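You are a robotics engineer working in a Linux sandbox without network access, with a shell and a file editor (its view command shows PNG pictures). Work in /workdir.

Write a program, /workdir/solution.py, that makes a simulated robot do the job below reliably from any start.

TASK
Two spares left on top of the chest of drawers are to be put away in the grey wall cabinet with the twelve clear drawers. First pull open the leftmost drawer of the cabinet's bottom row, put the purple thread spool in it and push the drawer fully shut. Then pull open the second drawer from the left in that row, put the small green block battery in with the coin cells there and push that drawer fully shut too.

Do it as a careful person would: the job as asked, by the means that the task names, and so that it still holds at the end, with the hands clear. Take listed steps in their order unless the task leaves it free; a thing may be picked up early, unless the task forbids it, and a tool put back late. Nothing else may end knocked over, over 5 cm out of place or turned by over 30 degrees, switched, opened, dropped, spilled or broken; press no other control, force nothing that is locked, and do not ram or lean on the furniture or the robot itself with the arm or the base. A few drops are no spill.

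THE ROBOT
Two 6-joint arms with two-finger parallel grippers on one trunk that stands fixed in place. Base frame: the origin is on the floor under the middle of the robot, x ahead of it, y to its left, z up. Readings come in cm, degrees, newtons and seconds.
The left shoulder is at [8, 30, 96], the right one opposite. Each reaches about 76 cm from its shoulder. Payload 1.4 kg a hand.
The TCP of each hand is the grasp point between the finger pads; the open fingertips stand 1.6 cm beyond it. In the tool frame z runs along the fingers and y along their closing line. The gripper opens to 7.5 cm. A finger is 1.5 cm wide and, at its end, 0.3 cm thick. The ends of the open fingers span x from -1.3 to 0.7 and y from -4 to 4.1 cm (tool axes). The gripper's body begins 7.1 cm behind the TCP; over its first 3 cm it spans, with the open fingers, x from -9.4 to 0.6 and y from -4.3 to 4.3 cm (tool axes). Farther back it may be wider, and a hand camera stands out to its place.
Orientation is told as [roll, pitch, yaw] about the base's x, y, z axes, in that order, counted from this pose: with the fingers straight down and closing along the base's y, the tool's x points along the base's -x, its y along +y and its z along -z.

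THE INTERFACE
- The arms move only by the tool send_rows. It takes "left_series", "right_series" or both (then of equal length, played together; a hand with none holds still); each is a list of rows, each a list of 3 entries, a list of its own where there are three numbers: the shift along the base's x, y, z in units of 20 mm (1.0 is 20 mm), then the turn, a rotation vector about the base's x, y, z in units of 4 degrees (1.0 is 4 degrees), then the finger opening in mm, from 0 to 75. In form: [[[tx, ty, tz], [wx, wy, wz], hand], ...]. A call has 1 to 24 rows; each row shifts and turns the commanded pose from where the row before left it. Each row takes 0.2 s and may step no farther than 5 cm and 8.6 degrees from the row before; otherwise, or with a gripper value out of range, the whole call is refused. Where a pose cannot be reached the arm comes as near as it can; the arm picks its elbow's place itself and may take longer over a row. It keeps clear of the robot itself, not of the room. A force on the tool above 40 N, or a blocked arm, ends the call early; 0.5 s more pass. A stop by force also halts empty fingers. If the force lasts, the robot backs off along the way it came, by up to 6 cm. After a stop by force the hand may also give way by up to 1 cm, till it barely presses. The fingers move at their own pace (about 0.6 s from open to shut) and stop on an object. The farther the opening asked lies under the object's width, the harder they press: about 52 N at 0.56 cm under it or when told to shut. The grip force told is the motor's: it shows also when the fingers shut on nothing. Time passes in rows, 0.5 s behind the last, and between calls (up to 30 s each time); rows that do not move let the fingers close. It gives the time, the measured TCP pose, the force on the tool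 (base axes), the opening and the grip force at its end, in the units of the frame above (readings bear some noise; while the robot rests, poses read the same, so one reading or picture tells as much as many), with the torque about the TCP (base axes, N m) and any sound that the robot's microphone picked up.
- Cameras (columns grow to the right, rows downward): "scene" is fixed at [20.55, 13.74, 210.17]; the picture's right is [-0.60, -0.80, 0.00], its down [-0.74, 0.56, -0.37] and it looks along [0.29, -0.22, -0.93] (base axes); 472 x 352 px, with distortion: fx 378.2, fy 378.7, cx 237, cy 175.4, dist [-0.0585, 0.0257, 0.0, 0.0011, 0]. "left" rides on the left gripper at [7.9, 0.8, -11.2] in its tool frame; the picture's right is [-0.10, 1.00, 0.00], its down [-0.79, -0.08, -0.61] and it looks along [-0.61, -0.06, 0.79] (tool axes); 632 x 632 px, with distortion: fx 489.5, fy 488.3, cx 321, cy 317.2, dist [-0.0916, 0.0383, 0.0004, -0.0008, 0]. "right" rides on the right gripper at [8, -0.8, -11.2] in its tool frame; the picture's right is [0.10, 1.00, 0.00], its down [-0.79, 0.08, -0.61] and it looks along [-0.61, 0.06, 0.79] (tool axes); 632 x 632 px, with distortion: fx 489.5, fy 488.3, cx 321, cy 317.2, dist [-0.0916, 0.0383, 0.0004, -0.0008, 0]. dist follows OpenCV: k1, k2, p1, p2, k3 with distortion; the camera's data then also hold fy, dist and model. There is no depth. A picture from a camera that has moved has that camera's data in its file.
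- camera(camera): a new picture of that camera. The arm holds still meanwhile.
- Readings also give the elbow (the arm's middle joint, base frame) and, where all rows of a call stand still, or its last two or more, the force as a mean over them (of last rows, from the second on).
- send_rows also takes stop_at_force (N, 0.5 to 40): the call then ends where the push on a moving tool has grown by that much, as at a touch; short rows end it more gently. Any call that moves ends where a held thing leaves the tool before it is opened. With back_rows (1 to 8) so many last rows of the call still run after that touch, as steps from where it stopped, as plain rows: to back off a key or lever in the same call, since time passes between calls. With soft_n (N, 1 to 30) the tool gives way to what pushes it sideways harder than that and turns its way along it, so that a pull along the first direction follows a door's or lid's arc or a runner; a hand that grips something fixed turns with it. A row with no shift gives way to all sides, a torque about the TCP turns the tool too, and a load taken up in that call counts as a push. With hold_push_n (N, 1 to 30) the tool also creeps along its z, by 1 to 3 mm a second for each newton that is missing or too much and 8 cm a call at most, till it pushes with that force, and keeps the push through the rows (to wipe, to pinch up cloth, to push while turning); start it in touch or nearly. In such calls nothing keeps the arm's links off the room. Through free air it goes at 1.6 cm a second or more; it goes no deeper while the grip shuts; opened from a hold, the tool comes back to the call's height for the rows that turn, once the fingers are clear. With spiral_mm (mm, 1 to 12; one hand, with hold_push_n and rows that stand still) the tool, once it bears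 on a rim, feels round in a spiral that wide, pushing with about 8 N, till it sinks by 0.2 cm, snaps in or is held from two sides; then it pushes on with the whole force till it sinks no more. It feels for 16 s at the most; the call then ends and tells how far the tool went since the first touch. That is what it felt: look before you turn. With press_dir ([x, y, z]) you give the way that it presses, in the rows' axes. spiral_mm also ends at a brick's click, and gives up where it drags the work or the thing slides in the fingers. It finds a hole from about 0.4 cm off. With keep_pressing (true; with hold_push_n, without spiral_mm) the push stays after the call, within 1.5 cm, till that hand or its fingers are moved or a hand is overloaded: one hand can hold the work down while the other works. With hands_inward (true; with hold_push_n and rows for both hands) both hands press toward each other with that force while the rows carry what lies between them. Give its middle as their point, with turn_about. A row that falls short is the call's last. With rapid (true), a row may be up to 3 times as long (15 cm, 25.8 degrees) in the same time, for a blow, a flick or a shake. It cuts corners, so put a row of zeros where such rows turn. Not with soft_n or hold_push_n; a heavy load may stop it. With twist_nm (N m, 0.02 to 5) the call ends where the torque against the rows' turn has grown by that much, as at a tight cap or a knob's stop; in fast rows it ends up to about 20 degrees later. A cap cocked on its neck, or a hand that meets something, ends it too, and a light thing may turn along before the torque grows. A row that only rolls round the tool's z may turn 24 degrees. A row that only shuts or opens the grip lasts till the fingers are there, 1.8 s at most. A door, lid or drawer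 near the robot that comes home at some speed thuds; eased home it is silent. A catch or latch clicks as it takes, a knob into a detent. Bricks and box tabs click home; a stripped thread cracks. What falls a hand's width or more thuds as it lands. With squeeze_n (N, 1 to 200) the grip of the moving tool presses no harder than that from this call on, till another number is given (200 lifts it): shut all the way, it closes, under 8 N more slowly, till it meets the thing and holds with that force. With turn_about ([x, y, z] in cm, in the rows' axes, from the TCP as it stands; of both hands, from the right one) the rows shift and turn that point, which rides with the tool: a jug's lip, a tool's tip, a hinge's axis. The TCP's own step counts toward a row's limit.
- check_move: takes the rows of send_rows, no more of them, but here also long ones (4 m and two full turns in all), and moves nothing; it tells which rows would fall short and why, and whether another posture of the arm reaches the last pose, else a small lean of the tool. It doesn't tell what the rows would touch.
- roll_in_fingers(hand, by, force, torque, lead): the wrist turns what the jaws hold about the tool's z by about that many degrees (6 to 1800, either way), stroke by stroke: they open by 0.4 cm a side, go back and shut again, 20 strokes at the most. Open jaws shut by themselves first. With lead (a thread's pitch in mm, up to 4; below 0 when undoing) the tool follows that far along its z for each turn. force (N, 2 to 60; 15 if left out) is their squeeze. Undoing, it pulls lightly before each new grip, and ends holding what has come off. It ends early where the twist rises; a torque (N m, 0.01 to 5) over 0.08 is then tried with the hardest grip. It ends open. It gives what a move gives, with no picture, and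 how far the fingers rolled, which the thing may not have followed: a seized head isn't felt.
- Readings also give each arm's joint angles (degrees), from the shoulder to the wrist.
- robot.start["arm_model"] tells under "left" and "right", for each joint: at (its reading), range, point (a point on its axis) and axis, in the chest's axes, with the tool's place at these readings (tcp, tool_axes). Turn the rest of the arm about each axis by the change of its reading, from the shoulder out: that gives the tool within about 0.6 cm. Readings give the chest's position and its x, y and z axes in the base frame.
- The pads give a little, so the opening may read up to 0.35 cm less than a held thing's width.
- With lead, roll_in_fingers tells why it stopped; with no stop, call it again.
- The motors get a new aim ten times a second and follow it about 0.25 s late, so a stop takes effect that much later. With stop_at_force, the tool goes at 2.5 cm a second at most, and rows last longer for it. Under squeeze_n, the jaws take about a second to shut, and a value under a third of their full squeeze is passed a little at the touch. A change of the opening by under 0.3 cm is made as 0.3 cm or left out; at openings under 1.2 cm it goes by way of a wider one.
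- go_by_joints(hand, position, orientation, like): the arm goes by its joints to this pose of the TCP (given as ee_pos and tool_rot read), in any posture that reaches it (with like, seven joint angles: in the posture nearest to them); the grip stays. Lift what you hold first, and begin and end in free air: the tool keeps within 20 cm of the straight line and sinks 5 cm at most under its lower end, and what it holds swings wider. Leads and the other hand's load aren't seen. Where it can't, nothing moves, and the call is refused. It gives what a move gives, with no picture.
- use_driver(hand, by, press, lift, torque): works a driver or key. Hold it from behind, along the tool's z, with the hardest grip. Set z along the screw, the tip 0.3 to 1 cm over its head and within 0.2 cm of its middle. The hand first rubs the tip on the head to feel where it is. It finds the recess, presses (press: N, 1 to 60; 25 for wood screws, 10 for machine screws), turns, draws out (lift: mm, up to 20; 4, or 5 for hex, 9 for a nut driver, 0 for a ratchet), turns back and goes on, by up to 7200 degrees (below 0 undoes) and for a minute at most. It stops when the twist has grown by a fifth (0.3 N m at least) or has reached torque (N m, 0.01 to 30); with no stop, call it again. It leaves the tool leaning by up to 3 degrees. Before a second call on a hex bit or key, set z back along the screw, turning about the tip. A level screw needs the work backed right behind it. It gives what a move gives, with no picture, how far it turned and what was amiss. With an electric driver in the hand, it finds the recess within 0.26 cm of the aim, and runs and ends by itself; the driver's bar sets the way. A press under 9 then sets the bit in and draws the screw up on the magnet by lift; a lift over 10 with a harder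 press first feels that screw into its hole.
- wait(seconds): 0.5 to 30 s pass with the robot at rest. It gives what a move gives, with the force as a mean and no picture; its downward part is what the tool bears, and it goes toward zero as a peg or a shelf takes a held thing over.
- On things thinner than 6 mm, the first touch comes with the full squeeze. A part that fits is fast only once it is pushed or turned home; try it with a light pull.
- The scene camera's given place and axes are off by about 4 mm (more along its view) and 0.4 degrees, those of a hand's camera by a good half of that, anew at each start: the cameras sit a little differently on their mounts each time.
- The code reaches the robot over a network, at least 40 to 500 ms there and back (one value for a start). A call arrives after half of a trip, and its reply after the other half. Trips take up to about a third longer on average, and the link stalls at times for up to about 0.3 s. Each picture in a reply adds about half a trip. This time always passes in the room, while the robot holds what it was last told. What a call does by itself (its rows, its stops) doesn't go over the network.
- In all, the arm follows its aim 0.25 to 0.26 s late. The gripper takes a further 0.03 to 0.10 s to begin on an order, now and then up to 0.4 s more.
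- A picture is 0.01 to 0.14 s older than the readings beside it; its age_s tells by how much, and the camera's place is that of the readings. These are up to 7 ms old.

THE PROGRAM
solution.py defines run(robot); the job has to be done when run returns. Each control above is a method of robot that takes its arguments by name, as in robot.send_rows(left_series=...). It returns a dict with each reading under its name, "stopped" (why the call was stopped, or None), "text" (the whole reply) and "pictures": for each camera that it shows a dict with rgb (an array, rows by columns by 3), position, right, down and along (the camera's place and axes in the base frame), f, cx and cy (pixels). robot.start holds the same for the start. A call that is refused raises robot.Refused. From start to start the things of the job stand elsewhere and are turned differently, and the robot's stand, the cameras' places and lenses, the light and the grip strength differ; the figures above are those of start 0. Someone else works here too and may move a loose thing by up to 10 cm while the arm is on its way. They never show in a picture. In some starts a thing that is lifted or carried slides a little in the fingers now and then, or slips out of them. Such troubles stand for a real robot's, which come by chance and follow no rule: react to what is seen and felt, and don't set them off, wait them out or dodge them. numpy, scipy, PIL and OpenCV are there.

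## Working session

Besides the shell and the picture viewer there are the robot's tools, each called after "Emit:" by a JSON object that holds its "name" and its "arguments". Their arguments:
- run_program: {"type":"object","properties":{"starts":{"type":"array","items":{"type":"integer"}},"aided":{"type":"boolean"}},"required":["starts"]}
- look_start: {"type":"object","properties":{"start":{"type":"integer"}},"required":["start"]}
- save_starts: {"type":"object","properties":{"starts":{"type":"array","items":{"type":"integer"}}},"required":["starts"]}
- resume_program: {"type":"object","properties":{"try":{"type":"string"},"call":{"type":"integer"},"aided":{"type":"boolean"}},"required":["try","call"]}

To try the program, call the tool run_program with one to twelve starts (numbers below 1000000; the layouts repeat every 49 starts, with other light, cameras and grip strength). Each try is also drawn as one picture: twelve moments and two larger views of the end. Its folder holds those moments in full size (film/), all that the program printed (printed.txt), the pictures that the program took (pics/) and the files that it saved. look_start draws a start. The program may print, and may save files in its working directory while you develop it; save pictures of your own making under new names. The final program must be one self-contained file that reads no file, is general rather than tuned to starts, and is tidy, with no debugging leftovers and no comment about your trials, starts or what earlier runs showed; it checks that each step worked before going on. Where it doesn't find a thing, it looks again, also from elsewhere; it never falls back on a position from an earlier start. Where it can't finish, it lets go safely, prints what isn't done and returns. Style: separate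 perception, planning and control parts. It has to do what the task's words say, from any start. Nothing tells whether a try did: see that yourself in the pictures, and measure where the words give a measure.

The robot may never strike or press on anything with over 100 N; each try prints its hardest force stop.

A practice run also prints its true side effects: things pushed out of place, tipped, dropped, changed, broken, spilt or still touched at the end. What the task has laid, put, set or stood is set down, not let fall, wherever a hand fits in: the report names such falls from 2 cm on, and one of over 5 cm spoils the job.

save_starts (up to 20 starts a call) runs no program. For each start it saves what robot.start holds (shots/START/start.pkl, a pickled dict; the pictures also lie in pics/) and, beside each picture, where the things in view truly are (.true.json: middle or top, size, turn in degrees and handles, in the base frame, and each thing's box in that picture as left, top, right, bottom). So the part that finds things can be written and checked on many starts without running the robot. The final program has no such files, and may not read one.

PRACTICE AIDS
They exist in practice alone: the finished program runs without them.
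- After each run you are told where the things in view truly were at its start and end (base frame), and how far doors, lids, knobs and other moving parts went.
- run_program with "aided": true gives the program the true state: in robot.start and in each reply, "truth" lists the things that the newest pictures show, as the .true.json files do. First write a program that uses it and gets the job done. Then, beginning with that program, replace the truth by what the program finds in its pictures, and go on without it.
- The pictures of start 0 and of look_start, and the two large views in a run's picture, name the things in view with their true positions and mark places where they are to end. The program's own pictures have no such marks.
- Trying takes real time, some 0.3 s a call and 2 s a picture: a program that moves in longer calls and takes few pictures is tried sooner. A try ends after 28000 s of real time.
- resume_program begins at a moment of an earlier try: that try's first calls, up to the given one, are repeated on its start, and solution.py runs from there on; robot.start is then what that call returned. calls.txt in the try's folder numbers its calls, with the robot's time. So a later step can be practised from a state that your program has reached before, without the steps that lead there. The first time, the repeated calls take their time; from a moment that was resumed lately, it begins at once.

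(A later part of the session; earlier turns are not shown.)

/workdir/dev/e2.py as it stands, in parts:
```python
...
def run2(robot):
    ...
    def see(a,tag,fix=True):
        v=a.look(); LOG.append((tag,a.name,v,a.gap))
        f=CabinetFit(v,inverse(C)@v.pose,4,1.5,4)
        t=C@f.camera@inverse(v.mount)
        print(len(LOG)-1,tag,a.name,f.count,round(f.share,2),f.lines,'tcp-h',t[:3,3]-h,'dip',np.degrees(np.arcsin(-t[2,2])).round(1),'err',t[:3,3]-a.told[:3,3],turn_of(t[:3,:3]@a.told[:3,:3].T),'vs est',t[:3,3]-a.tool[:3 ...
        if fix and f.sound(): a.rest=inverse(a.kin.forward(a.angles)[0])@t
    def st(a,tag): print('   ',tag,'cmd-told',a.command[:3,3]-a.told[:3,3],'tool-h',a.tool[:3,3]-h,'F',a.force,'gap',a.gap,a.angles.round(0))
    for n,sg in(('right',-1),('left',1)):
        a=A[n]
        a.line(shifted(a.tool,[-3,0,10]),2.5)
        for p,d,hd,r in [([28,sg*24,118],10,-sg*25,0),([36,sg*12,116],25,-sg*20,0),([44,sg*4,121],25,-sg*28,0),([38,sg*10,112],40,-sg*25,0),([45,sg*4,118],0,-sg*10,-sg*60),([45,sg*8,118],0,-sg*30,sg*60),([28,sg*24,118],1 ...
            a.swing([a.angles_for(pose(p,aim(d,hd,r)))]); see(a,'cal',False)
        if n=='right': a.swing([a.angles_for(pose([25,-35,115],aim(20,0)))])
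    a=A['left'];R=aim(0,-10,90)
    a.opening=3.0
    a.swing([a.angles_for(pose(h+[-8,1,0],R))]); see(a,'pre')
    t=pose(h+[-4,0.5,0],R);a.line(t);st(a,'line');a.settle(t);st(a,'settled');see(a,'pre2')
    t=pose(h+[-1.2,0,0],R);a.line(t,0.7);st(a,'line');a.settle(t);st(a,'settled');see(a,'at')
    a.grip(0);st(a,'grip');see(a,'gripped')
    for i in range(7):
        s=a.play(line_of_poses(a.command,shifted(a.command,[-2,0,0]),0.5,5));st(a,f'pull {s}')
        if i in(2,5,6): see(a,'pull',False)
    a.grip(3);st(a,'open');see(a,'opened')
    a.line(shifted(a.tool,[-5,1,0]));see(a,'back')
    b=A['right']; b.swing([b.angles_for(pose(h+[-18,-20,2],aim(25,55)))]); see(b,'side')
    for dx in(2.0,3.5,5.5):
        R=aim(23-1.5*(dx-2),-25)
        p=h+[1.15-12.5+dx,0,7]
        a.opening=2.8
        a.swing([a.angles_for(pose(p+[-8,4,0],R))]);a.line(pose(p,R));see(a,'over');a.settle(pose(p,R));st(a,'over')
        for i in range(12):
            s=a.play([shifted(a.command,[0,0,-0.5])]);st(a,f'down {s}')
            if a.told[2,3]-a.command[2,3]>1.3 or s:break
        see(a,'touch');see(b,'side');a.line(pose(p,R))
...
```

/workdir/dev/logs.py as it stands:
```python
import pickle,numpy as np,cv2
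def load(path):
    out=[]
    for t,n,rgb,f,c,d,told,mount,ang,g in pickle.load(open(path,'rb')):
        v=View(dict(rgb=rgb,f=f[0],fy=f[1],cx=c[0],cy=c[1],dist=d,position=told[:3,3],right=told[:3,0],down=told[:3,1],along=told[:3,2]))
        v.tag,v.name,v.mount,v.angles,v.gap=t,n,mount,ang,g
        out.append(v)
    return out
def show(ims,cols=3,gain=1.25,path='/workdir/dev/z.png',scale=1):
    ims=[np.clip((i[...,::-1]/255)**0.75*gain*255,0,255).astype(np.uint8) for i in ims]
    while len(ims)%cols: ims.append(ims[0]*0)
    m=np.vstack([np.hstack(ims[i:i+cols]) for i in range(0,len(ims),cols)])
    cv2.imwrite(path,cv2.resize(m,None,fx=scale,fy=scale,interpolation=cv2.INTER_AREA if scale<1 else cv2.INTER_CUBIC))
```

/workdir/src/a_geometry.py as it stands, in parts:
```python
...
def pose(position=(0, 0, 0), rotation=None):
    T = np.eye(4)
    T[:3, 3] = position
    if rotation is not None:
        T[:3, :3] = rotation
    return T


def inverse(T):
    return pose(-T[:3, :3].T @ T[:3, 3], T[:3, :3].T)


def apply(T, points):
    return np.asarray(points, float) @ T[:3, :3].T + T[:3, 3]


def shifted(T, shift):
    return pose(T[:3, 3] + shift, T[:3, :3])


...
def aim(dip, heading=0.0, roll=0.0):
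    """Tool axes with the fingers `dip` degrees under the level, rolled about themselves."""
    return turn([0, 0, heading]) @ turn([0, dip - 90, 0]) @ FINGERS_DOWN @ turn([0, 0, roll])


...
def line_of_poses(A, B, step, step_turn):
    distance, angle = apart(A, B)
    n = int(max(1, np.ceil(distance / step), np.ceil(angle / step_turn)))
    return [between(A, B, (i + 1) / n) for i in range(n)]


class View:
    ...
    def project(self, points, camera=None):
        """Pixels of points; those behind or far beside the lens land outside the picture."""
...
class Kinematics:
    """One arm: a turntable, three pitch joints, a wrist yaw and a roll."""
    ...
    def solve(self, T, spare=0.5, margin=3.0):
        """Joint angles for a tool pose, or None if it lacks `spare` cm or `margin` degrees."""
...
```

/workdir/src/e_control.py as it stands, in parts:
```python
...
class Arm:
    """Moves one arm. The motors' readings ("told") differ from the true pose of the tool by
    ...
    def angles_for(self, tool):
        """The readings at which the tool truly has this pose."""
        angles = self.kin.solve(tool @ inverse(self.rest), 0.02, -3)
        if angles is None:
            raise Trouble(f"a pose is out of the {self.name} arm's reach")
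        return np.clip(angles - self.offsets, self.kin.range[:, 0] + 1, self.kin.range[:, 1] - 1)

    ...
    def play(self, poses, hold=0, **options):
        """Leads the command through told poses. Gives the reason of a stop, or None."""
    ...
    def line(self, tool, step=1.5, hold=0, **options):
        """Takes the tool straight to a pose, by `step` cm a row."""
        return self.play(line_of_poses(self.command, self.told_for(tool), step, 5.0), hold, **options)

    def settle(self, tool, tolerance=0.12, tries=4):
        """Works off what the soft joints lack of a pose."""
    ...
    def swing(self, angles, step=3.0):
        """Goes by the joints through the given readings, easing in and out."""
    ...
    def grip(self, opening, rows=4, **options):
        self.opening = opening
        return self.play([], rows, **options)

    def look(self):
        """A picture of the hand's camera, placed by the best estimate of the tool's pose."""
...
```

View /workdir/dev/z.png

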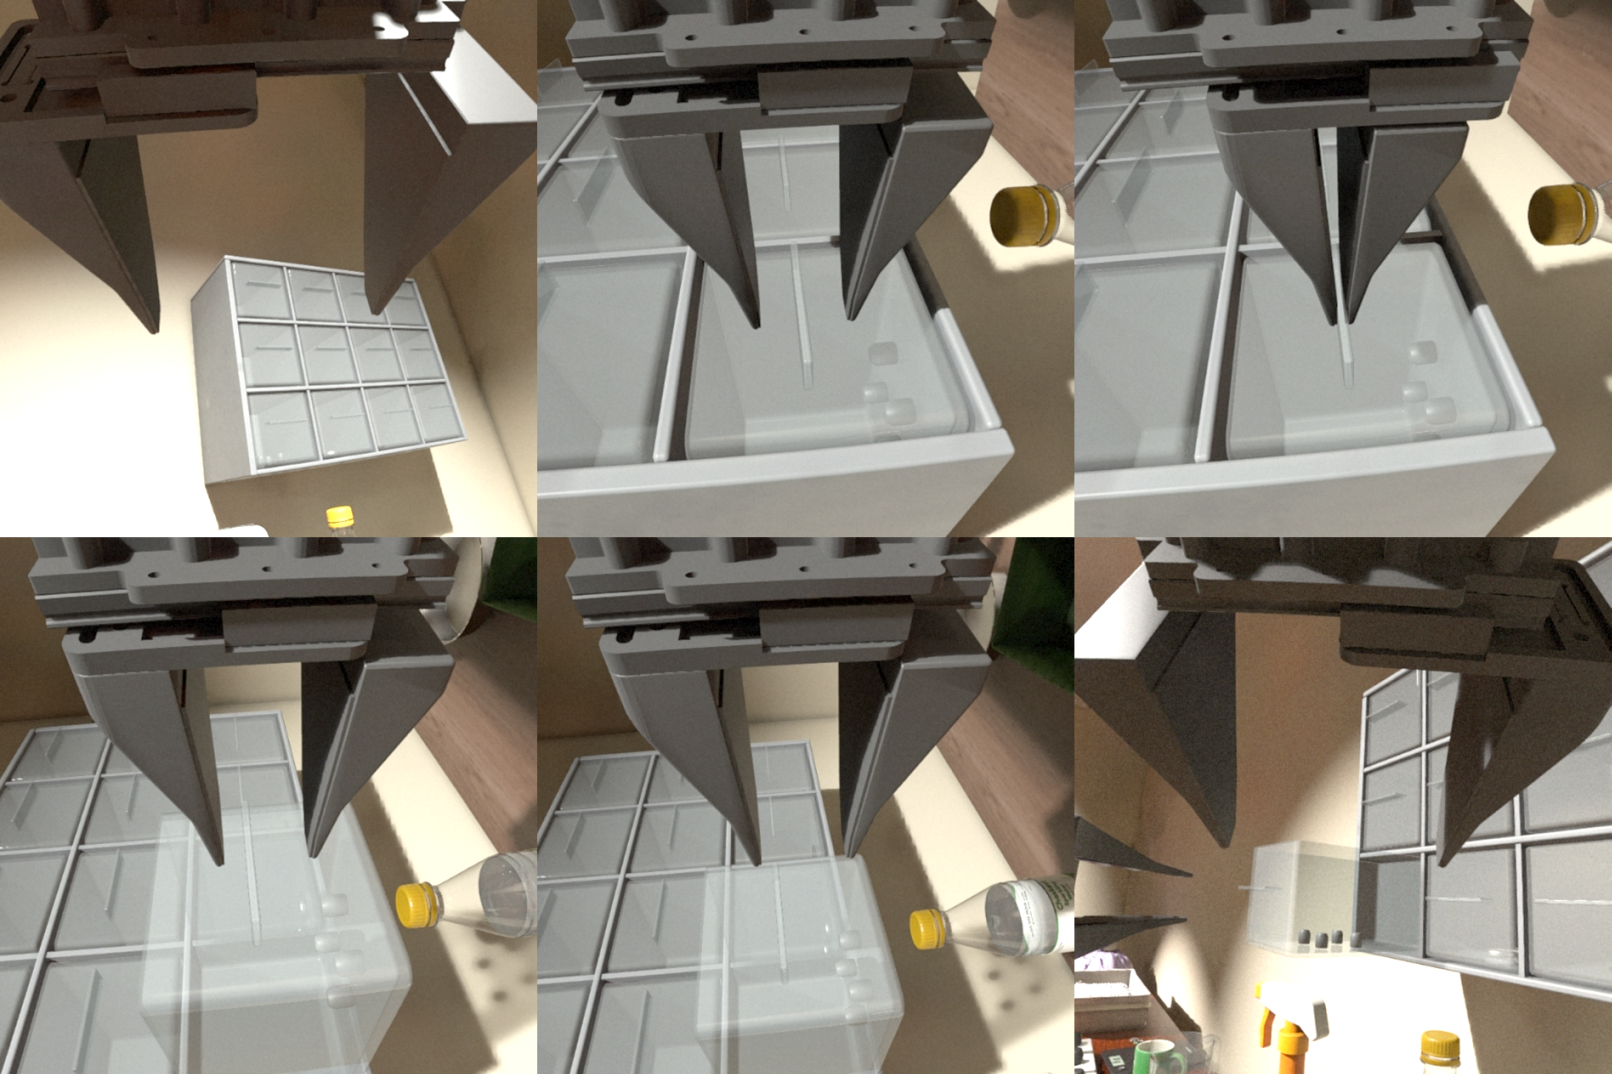

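```bash
cd /workdir; python3 - <<'E'
s=open('dev/e2.py').read()
s=s.replace("for p,d,hd,r in [([28,sg*24,118],10,-sg*25,0),([36,sg*12,116],25,-sg*20,0),([44,sg*4,121],25,-sg*28,0),([38,sg*10,112],40,-sg*25,0),([45,sg*4,118],0,-sg*10,-sg*60),([45,sg*8,118],0,-sg*30,sg*60),([28,sg*24,118],10,-sg*25,0)]:","for p,d,hd,r in [([28,sg*24,118],10,-sg*25,0)]:")
a=s.index("    for i in range(7):");b=s.index("    a.grip(3)")
s=s[:a]+"    a.play(line_of_poses(a.command,shifted(a.command,[-13.6,0,0]),0.7,5));st(a,'pulled')\n"+s[b:]
a=s.index("    for dx in(2.0")
s=s[:a]+'''    a.line(shifted(a.tool,[-1,1,4]))
    for dx,dip in((0.8,17),(2.0,17),(3.5,17),(5.0,15),(6.5,13)):
        R=aim(dip,-25)
        p=h+[1.15-12.5+dx,0,5.5]
        a.opening=0
        if dx<1:a.swing([a.angles_for(pose(p+[-6,3,0],R))])
        a.line(pose(p,R));see(a,'over');a.settle(pose(p,R));st(a,'over')
        for i in range(12):
            s=a.play([shifted(a.command,[0,0,-0.7])]);st(a,f'down {s}')
            if a.told[2,3]-a.command[2,3]>1.6 or s:break
        see(a,'touch');see(b,'side');a.line(pose(p,R))
    robot.camera(camera='scene')
'''
open('dev/e3.py','w').write(s)
E
cat src/a_geometry.py src/b_cabinet.py src/e_control.py dev/e3.py > solution.py; python3 -m py_compile solution.py
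```

```text
(no output)
```

Emit:
{"name": "run_program", "arguments": {"starts": [0], "aided": true}}

```text
start 0: the program crashed; ended at 71 s after 52 calls; force stops 0; side effects: none; picture: runs/006_start0/film.png
truly, at the start (base frame, cm): bottom left parts cabinet drawer middle [72.3, 1.6, 117.0], slid to 0.0 (shut 0.0, open 12.5); thread spool middle [47.6, 16.8, 88.1], turned -54.0 degrees; bottom second parts cabinet drawer middle [72.3, -8.1, 117.0], slid to 0.0 (shut 0.0, open 12.5); block battery middle [37.7, -6.1, 88.4], turned 68.0 degrees; used battery box middle [45.8, -22.5, 90.0], turned -84.0 degrees; steel parts dish middle [53.8, -43.5, 88.1], turned -90.0 degrees; socket block switch middle [44.5, 55.5, 78.8], slid to 0.0 (shut 0.0, open 1.2); flux remover bottle middle [60.8, 12.0, 97.2], turned -70.0 degrees; top chest drawer middle [51.4, -13.0, 69.1], slid to 0.0 (shut 0.0, open 34.3); measuring jug middle [63.0, 57.0, 82.2], turned 30.0 degrees; water bottle middle [65.8, -5.0, 96.6], turned -90.0 degrees
truly, at the end (base frame, cm): bottom left parts cabinet drawer middle [59.9, 1.6, 117.0], slid to 12.47 (shut 0.0, open 12.5); thread spool middle [47.6, 16.8, 88.1], turned -54.0 degrees; bottom left parts cabinet drawer inside top [60.0, 1.6, 114.2], turned -90.0 degrees; bottom second parts cabinet drawer middle [72.3, -8.1, 117.0], slid to 0.0 (shut 0.0, open 12.5); block battery middle [37.7, -6.1, 88.4], turned 68.0 degrees; bottom second parts cabinet drawer inside top [72.4, -8.1, 114.2], turned -90.0 degrees; valve cap middle [56.9, 3.0, 114.8], turned -90.0 degrees; valve cap middle [56.9, 0.0, 114.8], turned -90.0 degrees; valve cap middle [60.4, 3.0, 114.8], turned -90.0 degrees; valve cap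 middle [60.4, 0.0, 114.8], turned -90.0 degrees; middle left parts cabinet drawer middle [72.3, 1.6, 126.7], slid to 0.0 (shut 0.0, open 12.5); middle second parts cabinet drawer middle [72.3, -8.1, 126.7], slid to 0.0 (shut 0.0, open 12.5); new coin cell middle [69.4, -8.4, 114.4], turned -90.0 degrees; top left parts cabinet drawer middle [72.3, 1.6, 136.4], slid to 0.0 (shut 0.0, open 12.5); lid middle [65.8, -5.0, 107.0], turned -90.0 degrees; top second parts cabinet drawer middle [72.3, -8.1, 136.4], slid to 0.0 (shut 0.0, open 12.5)
truly, parts that move: bottom left parts cabinet drawer slides from 0 (shut) to 125 (open) mm: 0 at the start, 0 to 124.8 on the way, 124.7 at the end; bottom second parts cabinet drawer slides from 0 (shut) to 125 (open) mm: 0 at the start, 0 to 0 on the way, 0 at the end; socket block switch slides from 0 (shut) to 12 (open) mm: 0 at the start, 0 to 0 on the way, 0 at the end; top chest drawer slides from 0 (shut) to 343 (open) mm: 0 at the start, 0 to 0 on the way, 0 at the end; flux remover bottle trigger turns from 0 (shut) to 20 (open) degrees: -0 at the start, -0 to -0 on the way, -0 at the end; middle left parts cabinet drawer slides from 0 (shut) to 125 (open) mm: 0 at the start, 0 to 0 on the way, 0 at the end; middle second parts cabinet drawer slides from 0 (shut) to 125 (open) mm: 0 at the start, 0 to 0 on the way, 0 at the end; top left parts cabinet drawer slides from 0 (shut) to 125 (open) mm: 0 at the start, 0 to 0 on the way, 0 at the end
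24  0.23 -1.29] tool-h [-10.29  -0.06   4.22] F [ 4.7 -2.4  6.6] gap 0.0 [32. 22. 51. 31. 98.  5.]
    down None cmd-told [-0.22  0.23 -2.01] tool-h [-10.31  -0.06   4.24] F [ 5.7 -2.9  7.1] gap 0.0 [32. 21. 54. 28. 98.  5.]
10 touch left 47 0.85 (4, 4) tcp-h [-10.16   0.16   4.24] dip 13.2 err [-0.28  0.07 -0.39] [ 3.06 -1.   -1.59] vs est [0.15 0.22 0.  ]
11 side right 30 0.88 (3, 3) tcp-h [-18.9  -20.29   2.13] dip 24.4 err [-0.64 -0.16 -0.04] [ 1.51  1.09 -0.69] vs est [-0.   -0.03 -0.01]
12 over left 44 0.86 (4, 4) tcp-h [-9.65 -0.37  5.94] dip 16.4 err [-0.41 -0.11 -0.39] [ 3.01 -0.91 -1.87] vs est [-0.14 -0.2  -0.  ]
    over cmd-told [-0.14  0.21  0.75] tool-h [-9.1 -0.1  4.4] F [-6.5  2.9 -6.2] gap 0.0 [32. 34. 27. 47. 97.  5.]
    down None cmd-told [-0.32  0.25  0.55] tool-h [-8.91 -0.14  3.89] F [ 8.1 -5.4  7.2] gap 0.0 [31. 32. 33. 43. 97.  5.]
    down None cmd-told [-0.29  0.26 -0.15] tool-h [-8.94 -0.16  3.89] F [ 5.9 -4.2  6.7] gap 0.0 [32. 29. 38. 39. 97.  5.]
    down None cmd-told [-0.3   0.24 -0.88] tool-h [-8.92 -0.14  3.91] F [ 6.3 -4.4  7.3] gap 0.0 [31. 27. 43. 35. 97.  5.]
    down None cmd-told [-0.29  0.25 -1.6 ] tool-h [-8.92 -0.15  3.92] F [ 6.  -4.5  7.4] gap 0.0 [32. 25. 47. 31. 97.  5.]
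13 touch left 42 0.79 (4, 4) tcp-h [-8.8  -0.08  3.95] dip 14.4 err [-0.3  -0.06 -0.36] [ 3.   -0.83 -1.94] vs est [0.13 0.08 0.02]
14 side right 28 0.85 (3, 3) tcp-h [-18.85 -20.3    2.12] dip 24.5 err [-0.59 -0.17 -0.05] [ 1.47  1.15 -0.58] vs est [ 0.05 -0.01 -0.  ]
Traceback (most recent call last):
  File "solution.py", line 438, in run
    try: run2(robot)
         ~~~~^^^^^^^
  File "solution.py", line 474, in run2
    a.line(pose(p,R));see(a,'over');a.settle(pose(p,R));st(a,'over')
    ~~~~~~^^^^^^^^^^^
  File "solution.py", line 391, in line
    return self.play(line_of_poses(self.command, self.told_for(tool), step, 5.0), hold, **options)
                                                 ~~~~~~~~~~~~~^^^^^^
  File "solution.py", line 367, in told_for
    return self.kin.forward(self.angles_for(tool))[0]
                            ~~~~~~~~~~~~~~~^^^^^^
  File "solution.py", line 363, in angles_for
    raise Trouble(f"a pose is out of the {self.name} arm's reach")
<run_path>.Trouble: a pose is out of the left arm's reach
```

```bash
cd /workdir; grep -B2 -E "touch" runs/006_start0/printed.txt | cut -c1-150
```

```text
    down None cmd-told [-0.24  0.23 -1.29] tool-h [-10.29  -0.06   4.22] F [ 4.7 -2.4  6.6] gap 0.0 [32. 22. 51. 31. 98.  5.]
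    down None cmd-told [-0.22  0.23 -2.01] tool-h [-10.31  -0.06   4.24] F [ 5.7 -2.9  7.1] gap 0.0 [32. 21. 54. 28. 98.  5.]
10 touch left 47 0.85 (4, 4) tcp-h [-10.16   0.16   4.24] dip 13.2 err [-0.28  0.07 -0.39] [ 3.06 -1.   -1.59] vs est [0.15 0.22 0.  ]
--
    down None cmd-told [-0.3   0.24 -0.88] tool-h [-8.92 -0.14  3.91] F [ 6.3 -4.4  7.3] gap 0.0 [31. 27. 43. 35. 97.  5.]
    down None cmd-told [-0.29  0.25 -1.6 ] tool-h [-8.92 -0.15  3.92] F [ 6.  -4.5  7.4] gap 0.0 [32. 25. 47. 31. 97.  5.]
13 touch left 42 0.79 (4, 4) tcp-h [-8.8  -0.08  3.95] dip 14.4 err [-0.3  -0.06 -0.36] [ 3.   -0.83 -1.94] vs est [0.13 0.08 0.02]
```

```bash
cd /workdir
cat > dev/e4.py <<'E'
import pickle
np.set_printoptions(precision=2,suppress=True,linewidth=200)
LOG=[]
def run(robot):
    try: run2(robot)
    finally: pickle.dump([(t,n,v.rgb,v.focal,v.centre,v.dist,v.told,v.mount,v.angles,g) for t,n,v,g in LOG],open('log.pkl','wb'))
def run2(robot):
    T={t['name']:t for t in robot.start['truth']}
    A={n:Arm(robot,n) for n in('left','right')}
    def see(a,tag):
        v=a.look(); LOG.append((tag,a.name,v,a.gap))
    for n,sg in(('right',-1),('left',1)):
        a=A[n]
        a.line(shifted(a.tool,[-3,0,10]),2.5)
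        a.swing([a.angles_for(pose([28,sg*24,118],aim(10,-sg*25,0)))]); see(a,'cab')
        a.swing([a.angles_for(pose([30,sg*16,110],aim(62,-sg*25,0)))]); see(a,'survey')
        a.swing([a.angles_for(pose([26,sg*28,110],aim(40,-sg*25,0)))])
    for n,name,hd in(('left','thread spool',-20),('right','block battery',-22)):
        a=A[n];o=A['right' if n=='left' else 'left']
        p=np.array(T[name]['centre'])+[0,0,2.5]
        R=aim(42,hd);z=R[:,2]
        a.opening=6
        a.swing([a.angles_for(pose(p-9*z+[0,0,3],aim(55,hd)))]);see(a,'far')
        a.line(pose(p-5*z,R));see(a,'near')
        a.line(pose(p-1*z,R));see(a,'at')
        if n=='left':
            o.swing([o.angles_for(pose([30,-18,104],aim(40,85)))]);see(o,'side')
            o.swing([o.angles_for(pose([26,-28,110],aim(40,25)))])
        a.line(pose(p-9*z,R))
        a.swing([a.angles_for(pose([26,a.kin.side*28,110],aim(40,0)))])
E
cat src/a_geometry.py src/b_cabinet.py src/e_control.py dev/e4.py > solution.py; python3 - <<'E'
import pickle
exec(open('src/a_geometry.py').read())
s=pickle.load(open('shots/3/start.pkl','rb'))
k=Kinematics(s['arm_model']['left'],pose(s['chest position']))
for p in ([26,22,105],[26,22,110],[26,22,115],[30,16,110],[30,16,115],[24,16,110],[24,16,115],[20,20,110]):
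    print(p,[d for d in range(0,100,5) if k.solve(pose(p,aim(d,-25))) is not None][-1:])
k=Kinematics(s['arm_model']['right'],pose(s['chest position']))
print(k.solve(pose([30,-18,104],aim(40,85))))
for b,d in((1,42),(5,42),(9,55)):
    R=aim(d,-22);print(k.solve(pose(np.array([37.7,-6.1,91])-b*R[:,2],R)))
E
```

```text
[26, 22, 105] [80]
[26, 22, 110] [65]
[26, 22, 115] [55]
[30, 16, 110] [70]
[30, 16, 115] [60]
[24, 16, 110] [65]
[24, 16, 115] [55]
[20, 20, 110] [60]
[  5.24137707 -11.52243725 107.47648367  72.0825886   41.07593655
 -74.30044664]
[ 51.1814504   16.38934283 106.39713539  39.3988934  135.34546913
  65.68954207]
[ 55.86985185  14.35823997 102.3057659   50.1996333  136.59814994
  72.19243037]
[ 52.64013951  14.76090632  88.40760972  66.32415146 123.57918899
  71.46177124]
```

Emit:
{"name": "run_program", "arguments": {"starts": [0], "aided": true}}

```text
start 0: the program ran to its end; ended at 55 s after 31 calls; force stops 0; side effects: none; picture: runs/007_start0/film.png
truly, at the start (base frame, cm): bottom left parts cabinet drawer middle [72.3, 1.6, 117.0], slid to 0.0 (shut 0.0, open 12.5); thread spool middle [47.6, 16.8, 88.1], turned -54.0 degrees; bottom second parts cabinet drawer middle [72.3, -8.1, 117.0], slid to 0.0 (shut 0.0, open 12.5); block battery middle [37.7, -6.1, 88.4], turned 68.0 degrees; used battery box middle [45.8, -22.5, 90.0], turned -84.0 degrees; steel parts dish middle [53.8, -43.5, 88.1], turned -90.0 degrees; socket block switch middle [44.5, 55.5, 78.8], slid to 0.0 (shut 0.0, open 1.2); flux remover bottle middle [60.8, 12.0, 97.2], turned -70.0 degrees; top chest drawer middle [51.4, -13.0, 69.1], slid to 0.0 (shut 0.0, open 34.3); measuring jug middle [63.0, 57.0, 82.2], turned 30.0 degrees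; water bottle middle [65.8, -5.0, 96.6], turned -90.0 degrees
truly, at the end (base frame, cm): bottom left parts cabinet drawer middle [72.3, 1.6, 117.0], slid to 0.0 (shut 0.0, open 12.5); thread spool middle [47.6, 16.8, 88.1], turned -54.0 degrees; bottom left parts cabinet drawer inside top [72.4, 1.6, 114.2], turned -90.0 degrees; bottom second parts cabinet drawer middle [72.3, -8.1, 117.0], slid to 0.0 (shut 0.0, open 12.5); block battery middle [37.7, -6.1, 88.4], turned 68.0 degrees; used battery box middle [45.8, -22.5, 90.0], turned -84.0 degrees; steel parts dish middle [53.8, -43.5, 88.1], turned -90.0 degrees; flux remover bottle middle [60.8, 12.0, 97.2], turned -70.0 degrees
truly, parts that move: bottom left parts cabinet drawer slides from 0 (shut) to 125 (open) mm: 0 at the start, 0 to 0 on the way, 0 at the end; bottom second parts cabinet drawer slides from 0 (shut) to 125 (open) mm: 0 at the start, 0 to 0 on the way, 0 at the end; socket block switch slides from 0 (shut) to 12 (open) mm: 0 at the start, 0 to 0 on the way, 0 at the end; top chest drawer slides from 0 (shut) to 343 (open) mm: 0 at the start, 0 to 0 on the way, 0 at the end; flux remover bottle trigger turns from 0 (shut) to 20 (open) degrees: -0 at the start, -0 to -0 on the way, -0 at the end; bottom third parts cabinet drawer slides from 0 (shut) to 125 (open) mm: 0 at the start, 0 to 0 on the way, 0 at the end; bottom right parts cabinet drawer slides from 0 (shut) to 125 (open) mm: 0 at the start, 0 to 0 on the way, 0 at the end; ultrasonic bath lid turns from 0 (shut) to 105 (open) degrees: -0 at the start, -0 to -0 on the way, -0 at the end
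```

```bash
cd /workdir; python3 - <<'E'
exec(open('src/a_geometry.py').read());exec(open('dev/logs.py').read())
L=load('runs/007_start0/log.pkl')
show([L[i].rgb[::-1,::-1] for i in range(len(L)) if L[i].tag!='cab'],scale=0.95,gain=1.1)
E
```

```text
(no output)
```

View /workdir/dev/z.png

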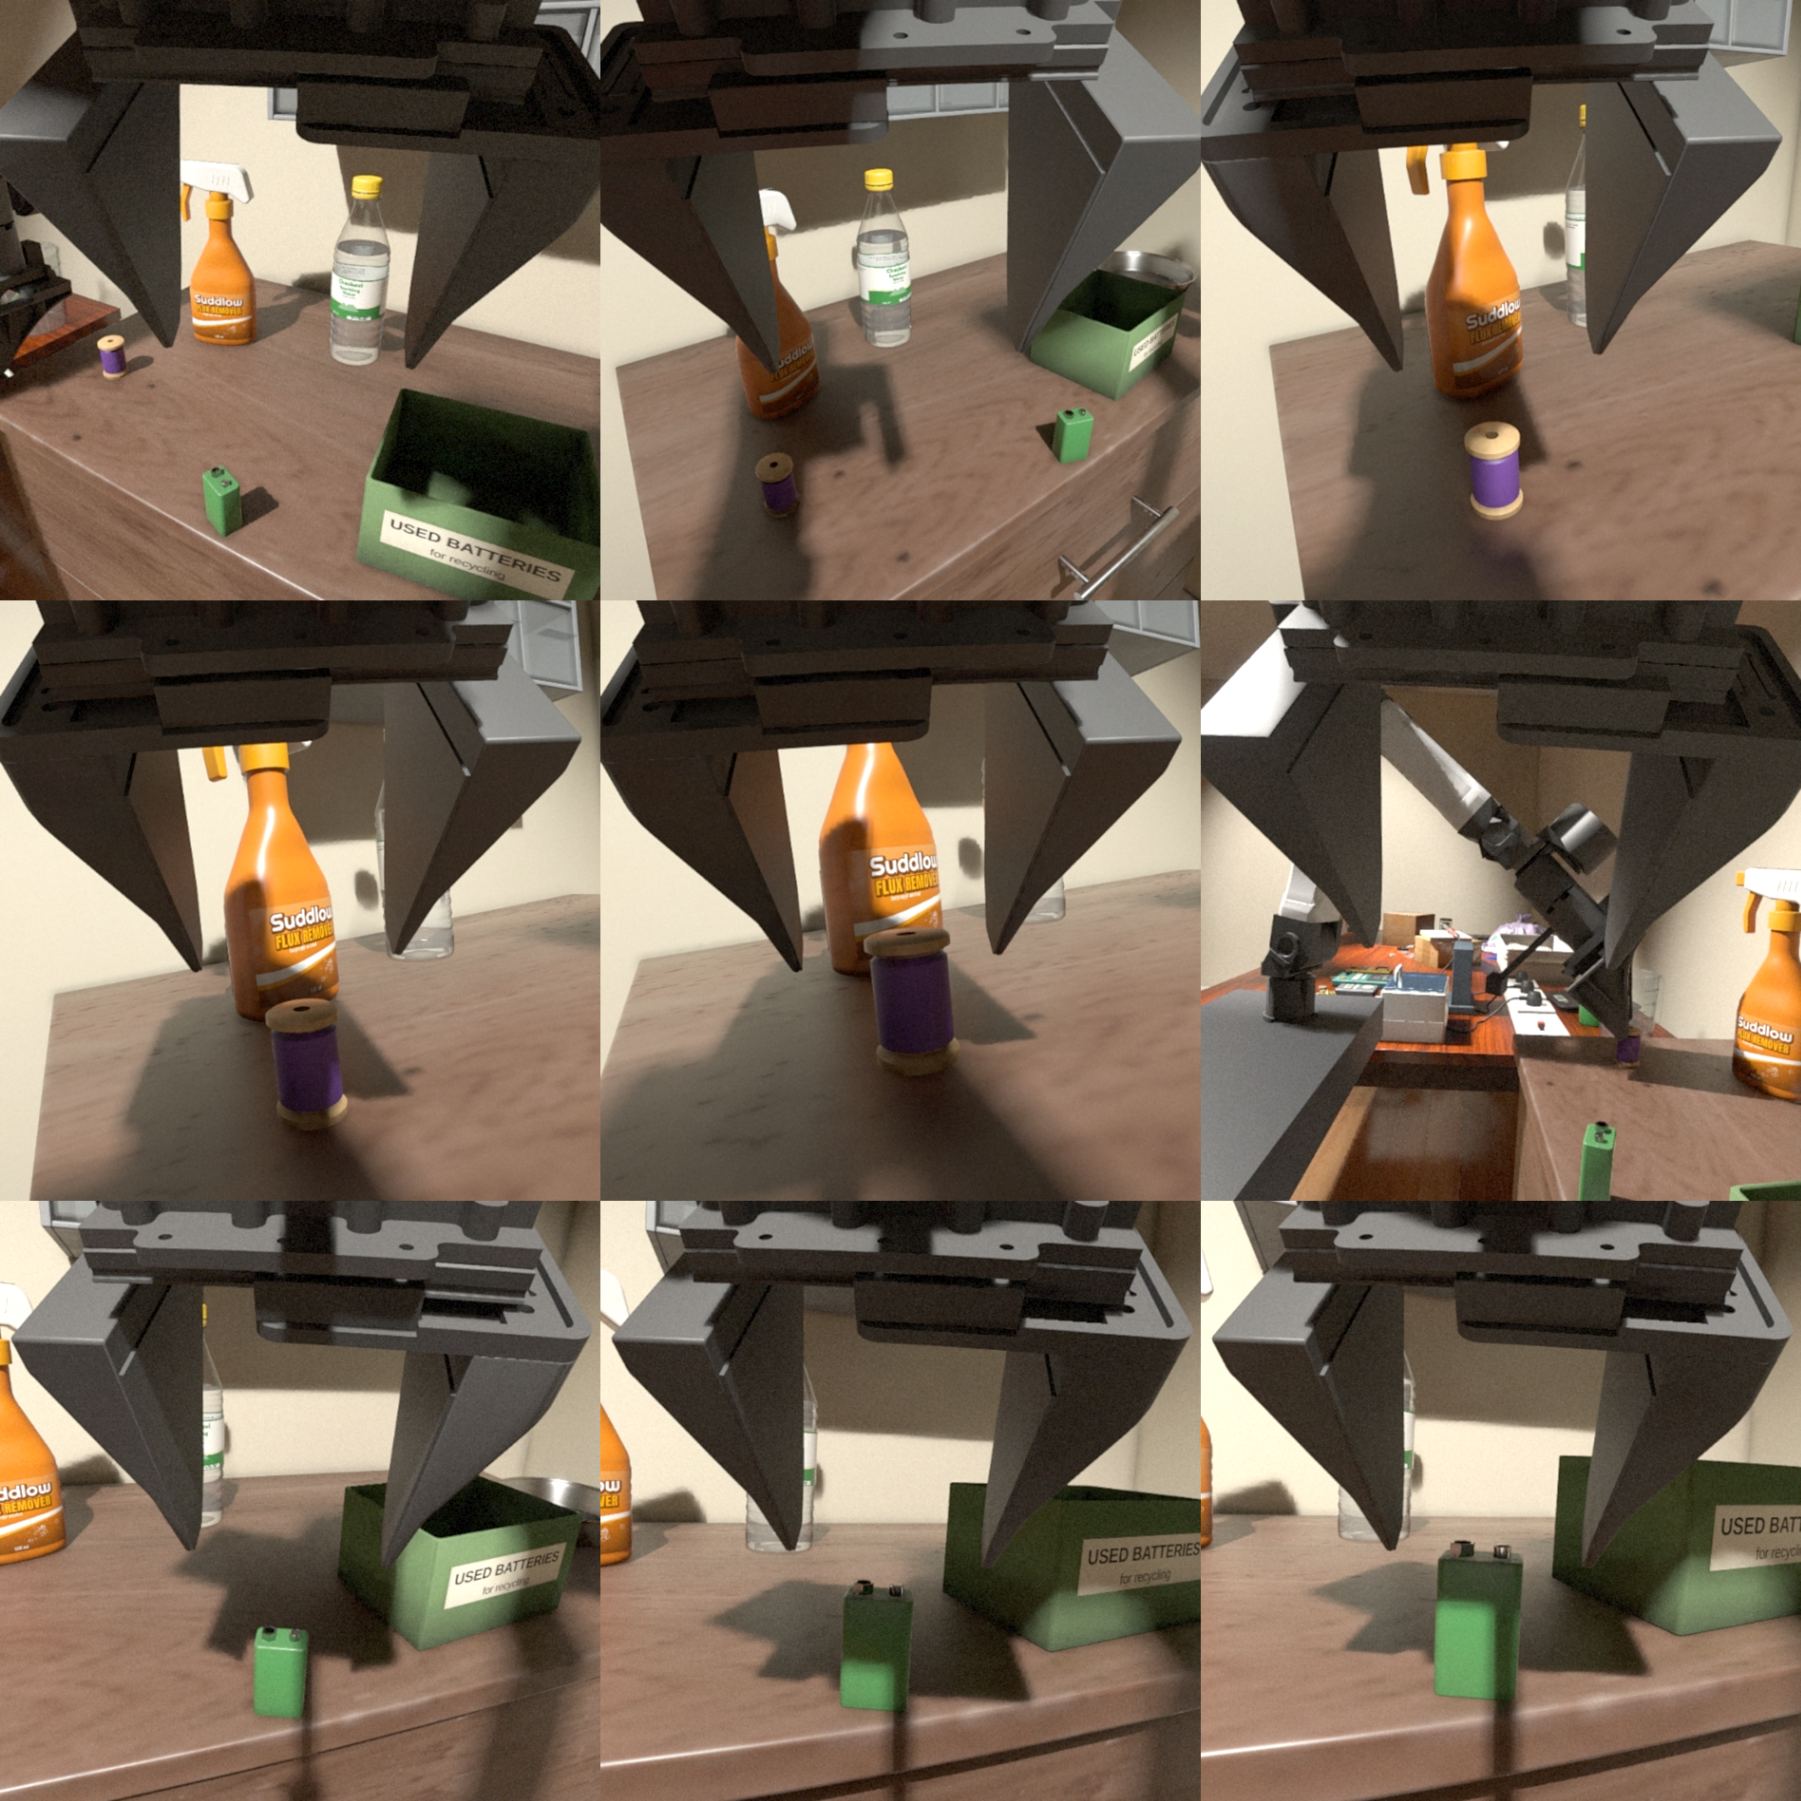

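```bash
cd /workdir; python3 - <<'E'
import pickle
exec(open('src/a_geometry.py').read());exec(open('dev/logs.py').read())
L=load('runs/007_start0/log.pkl')
v=[x for x in L if x.tag=='side'][0]; at=[x for x in L if x.tag=='at'][0]
tool=at.told@inverse(at.mount)
# rectify onto the left tool's x-z plane
zs,xs=np.meshgrid(np.arange(-36,6,1/28),np.arange(-18,14,1/28))
P=apply(tool,np.stack([xs,0*xs,zs],-1))
m=v.project(P).astype(np.float32)
im=cv2.remap(v.rgb,m[...,0],m[...,1],cv2.INTER_CUBIC)
im=np.clip((im/255)**0.6*1.2*255,0,255).astype(np.uint8)
for z in range(-35,6,5):
    for x in range(-15,14,5): cv2.circle(im,((z+36)*28,(x+18)*28),3 if (x,z)!=(0,0) else 6,(255,0,0),-1)
cv2.imwrite('dev/z.png',im[...,::-1])
def c(i,x,y):
    im=L[i].rgb[::-1,::-1]; x=int(x/0.95)%632;y=int(y/0.95)%632
    m=im[y-2:y+3,x-2:x+3].reshape(-1,3).astype(float); return m.mean(0).round(0),m.std(0).round(0)
ids=[i for i in range(len(L)) if L[i].tag!='cab']
for n,k,x,y in[('spool',0,113,362),('spool shadow',1,778,495),('spool',2,1495,485),('spool sh',4,915,1005),('flange',2,1480,440),('flange sh',4,885,942),('bat',0,215,505),('bat dark',0,232,515),('bat',1,1075,440),('bat',8,1460,1640),('bat sh',8,1480,1585),('box',0,420,560),('box',1,1080,355),('box',8,1700,1600),('box sh',8,1600,1580),('label',1,885,308),('table',8,1300,1700),('table sh',8,1580,1650),('table',2,1700,500),('orange',2,1470,270),('cap',0,367,187),('wall',0,290,200),('wall sh',8,1470,1390)]:
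    print(n,*c(ids[k],x,y))
E
```

```text
spool [73. 42. 92.] [7. 5. 8.]
spool shadow [16.  5. 16.] [2. 1. 1.]
spool [ 83.  49. 112.] [3. 2. 3.]
spool sh [20.  9. 20.] [1. 1. 1.]
flange [147. 113.  73.] [9. 8. 5.]
flange sh [49. 35. 22.] [8. 6. 4.]
bat [ 74. 130.  66.] [2. 2. 2.]
bat dark [29. 36. 15.] [3. 2. 3.]
bat [ 61. 124.  61.] [1. 2. 1.]
bat [ 72. 136.  68.] [2. 2. 2.]
bat sh [31. 38. 22.] [2. 2. 2.]
box [ 85. 105.  67.] [3. 3. 3.]
box [75. 94. 59.] [2. 2. 2.]
box [ 86. 104.  67.] [3. 3. 3.]
box sh [13. 14.  5.] [2. 2. 2.]
label [102.  97.  87.] [5. 4. 4.]
table [130.  94.  74.] [2. 2. 2.]
table sh [28. 25. 14.] [2. 3. 2.]
table [110.  78.  60.] [3. 3. 3.]
orange [243. 134.  41.] [2. 2. 4.]
cap [223. 181.  41.] [5. 6. 6.]
wall [213. 198. 170.] [3. 2. 2.]
wall sh [75. 61. 45.] [3. 4. 3.]
```

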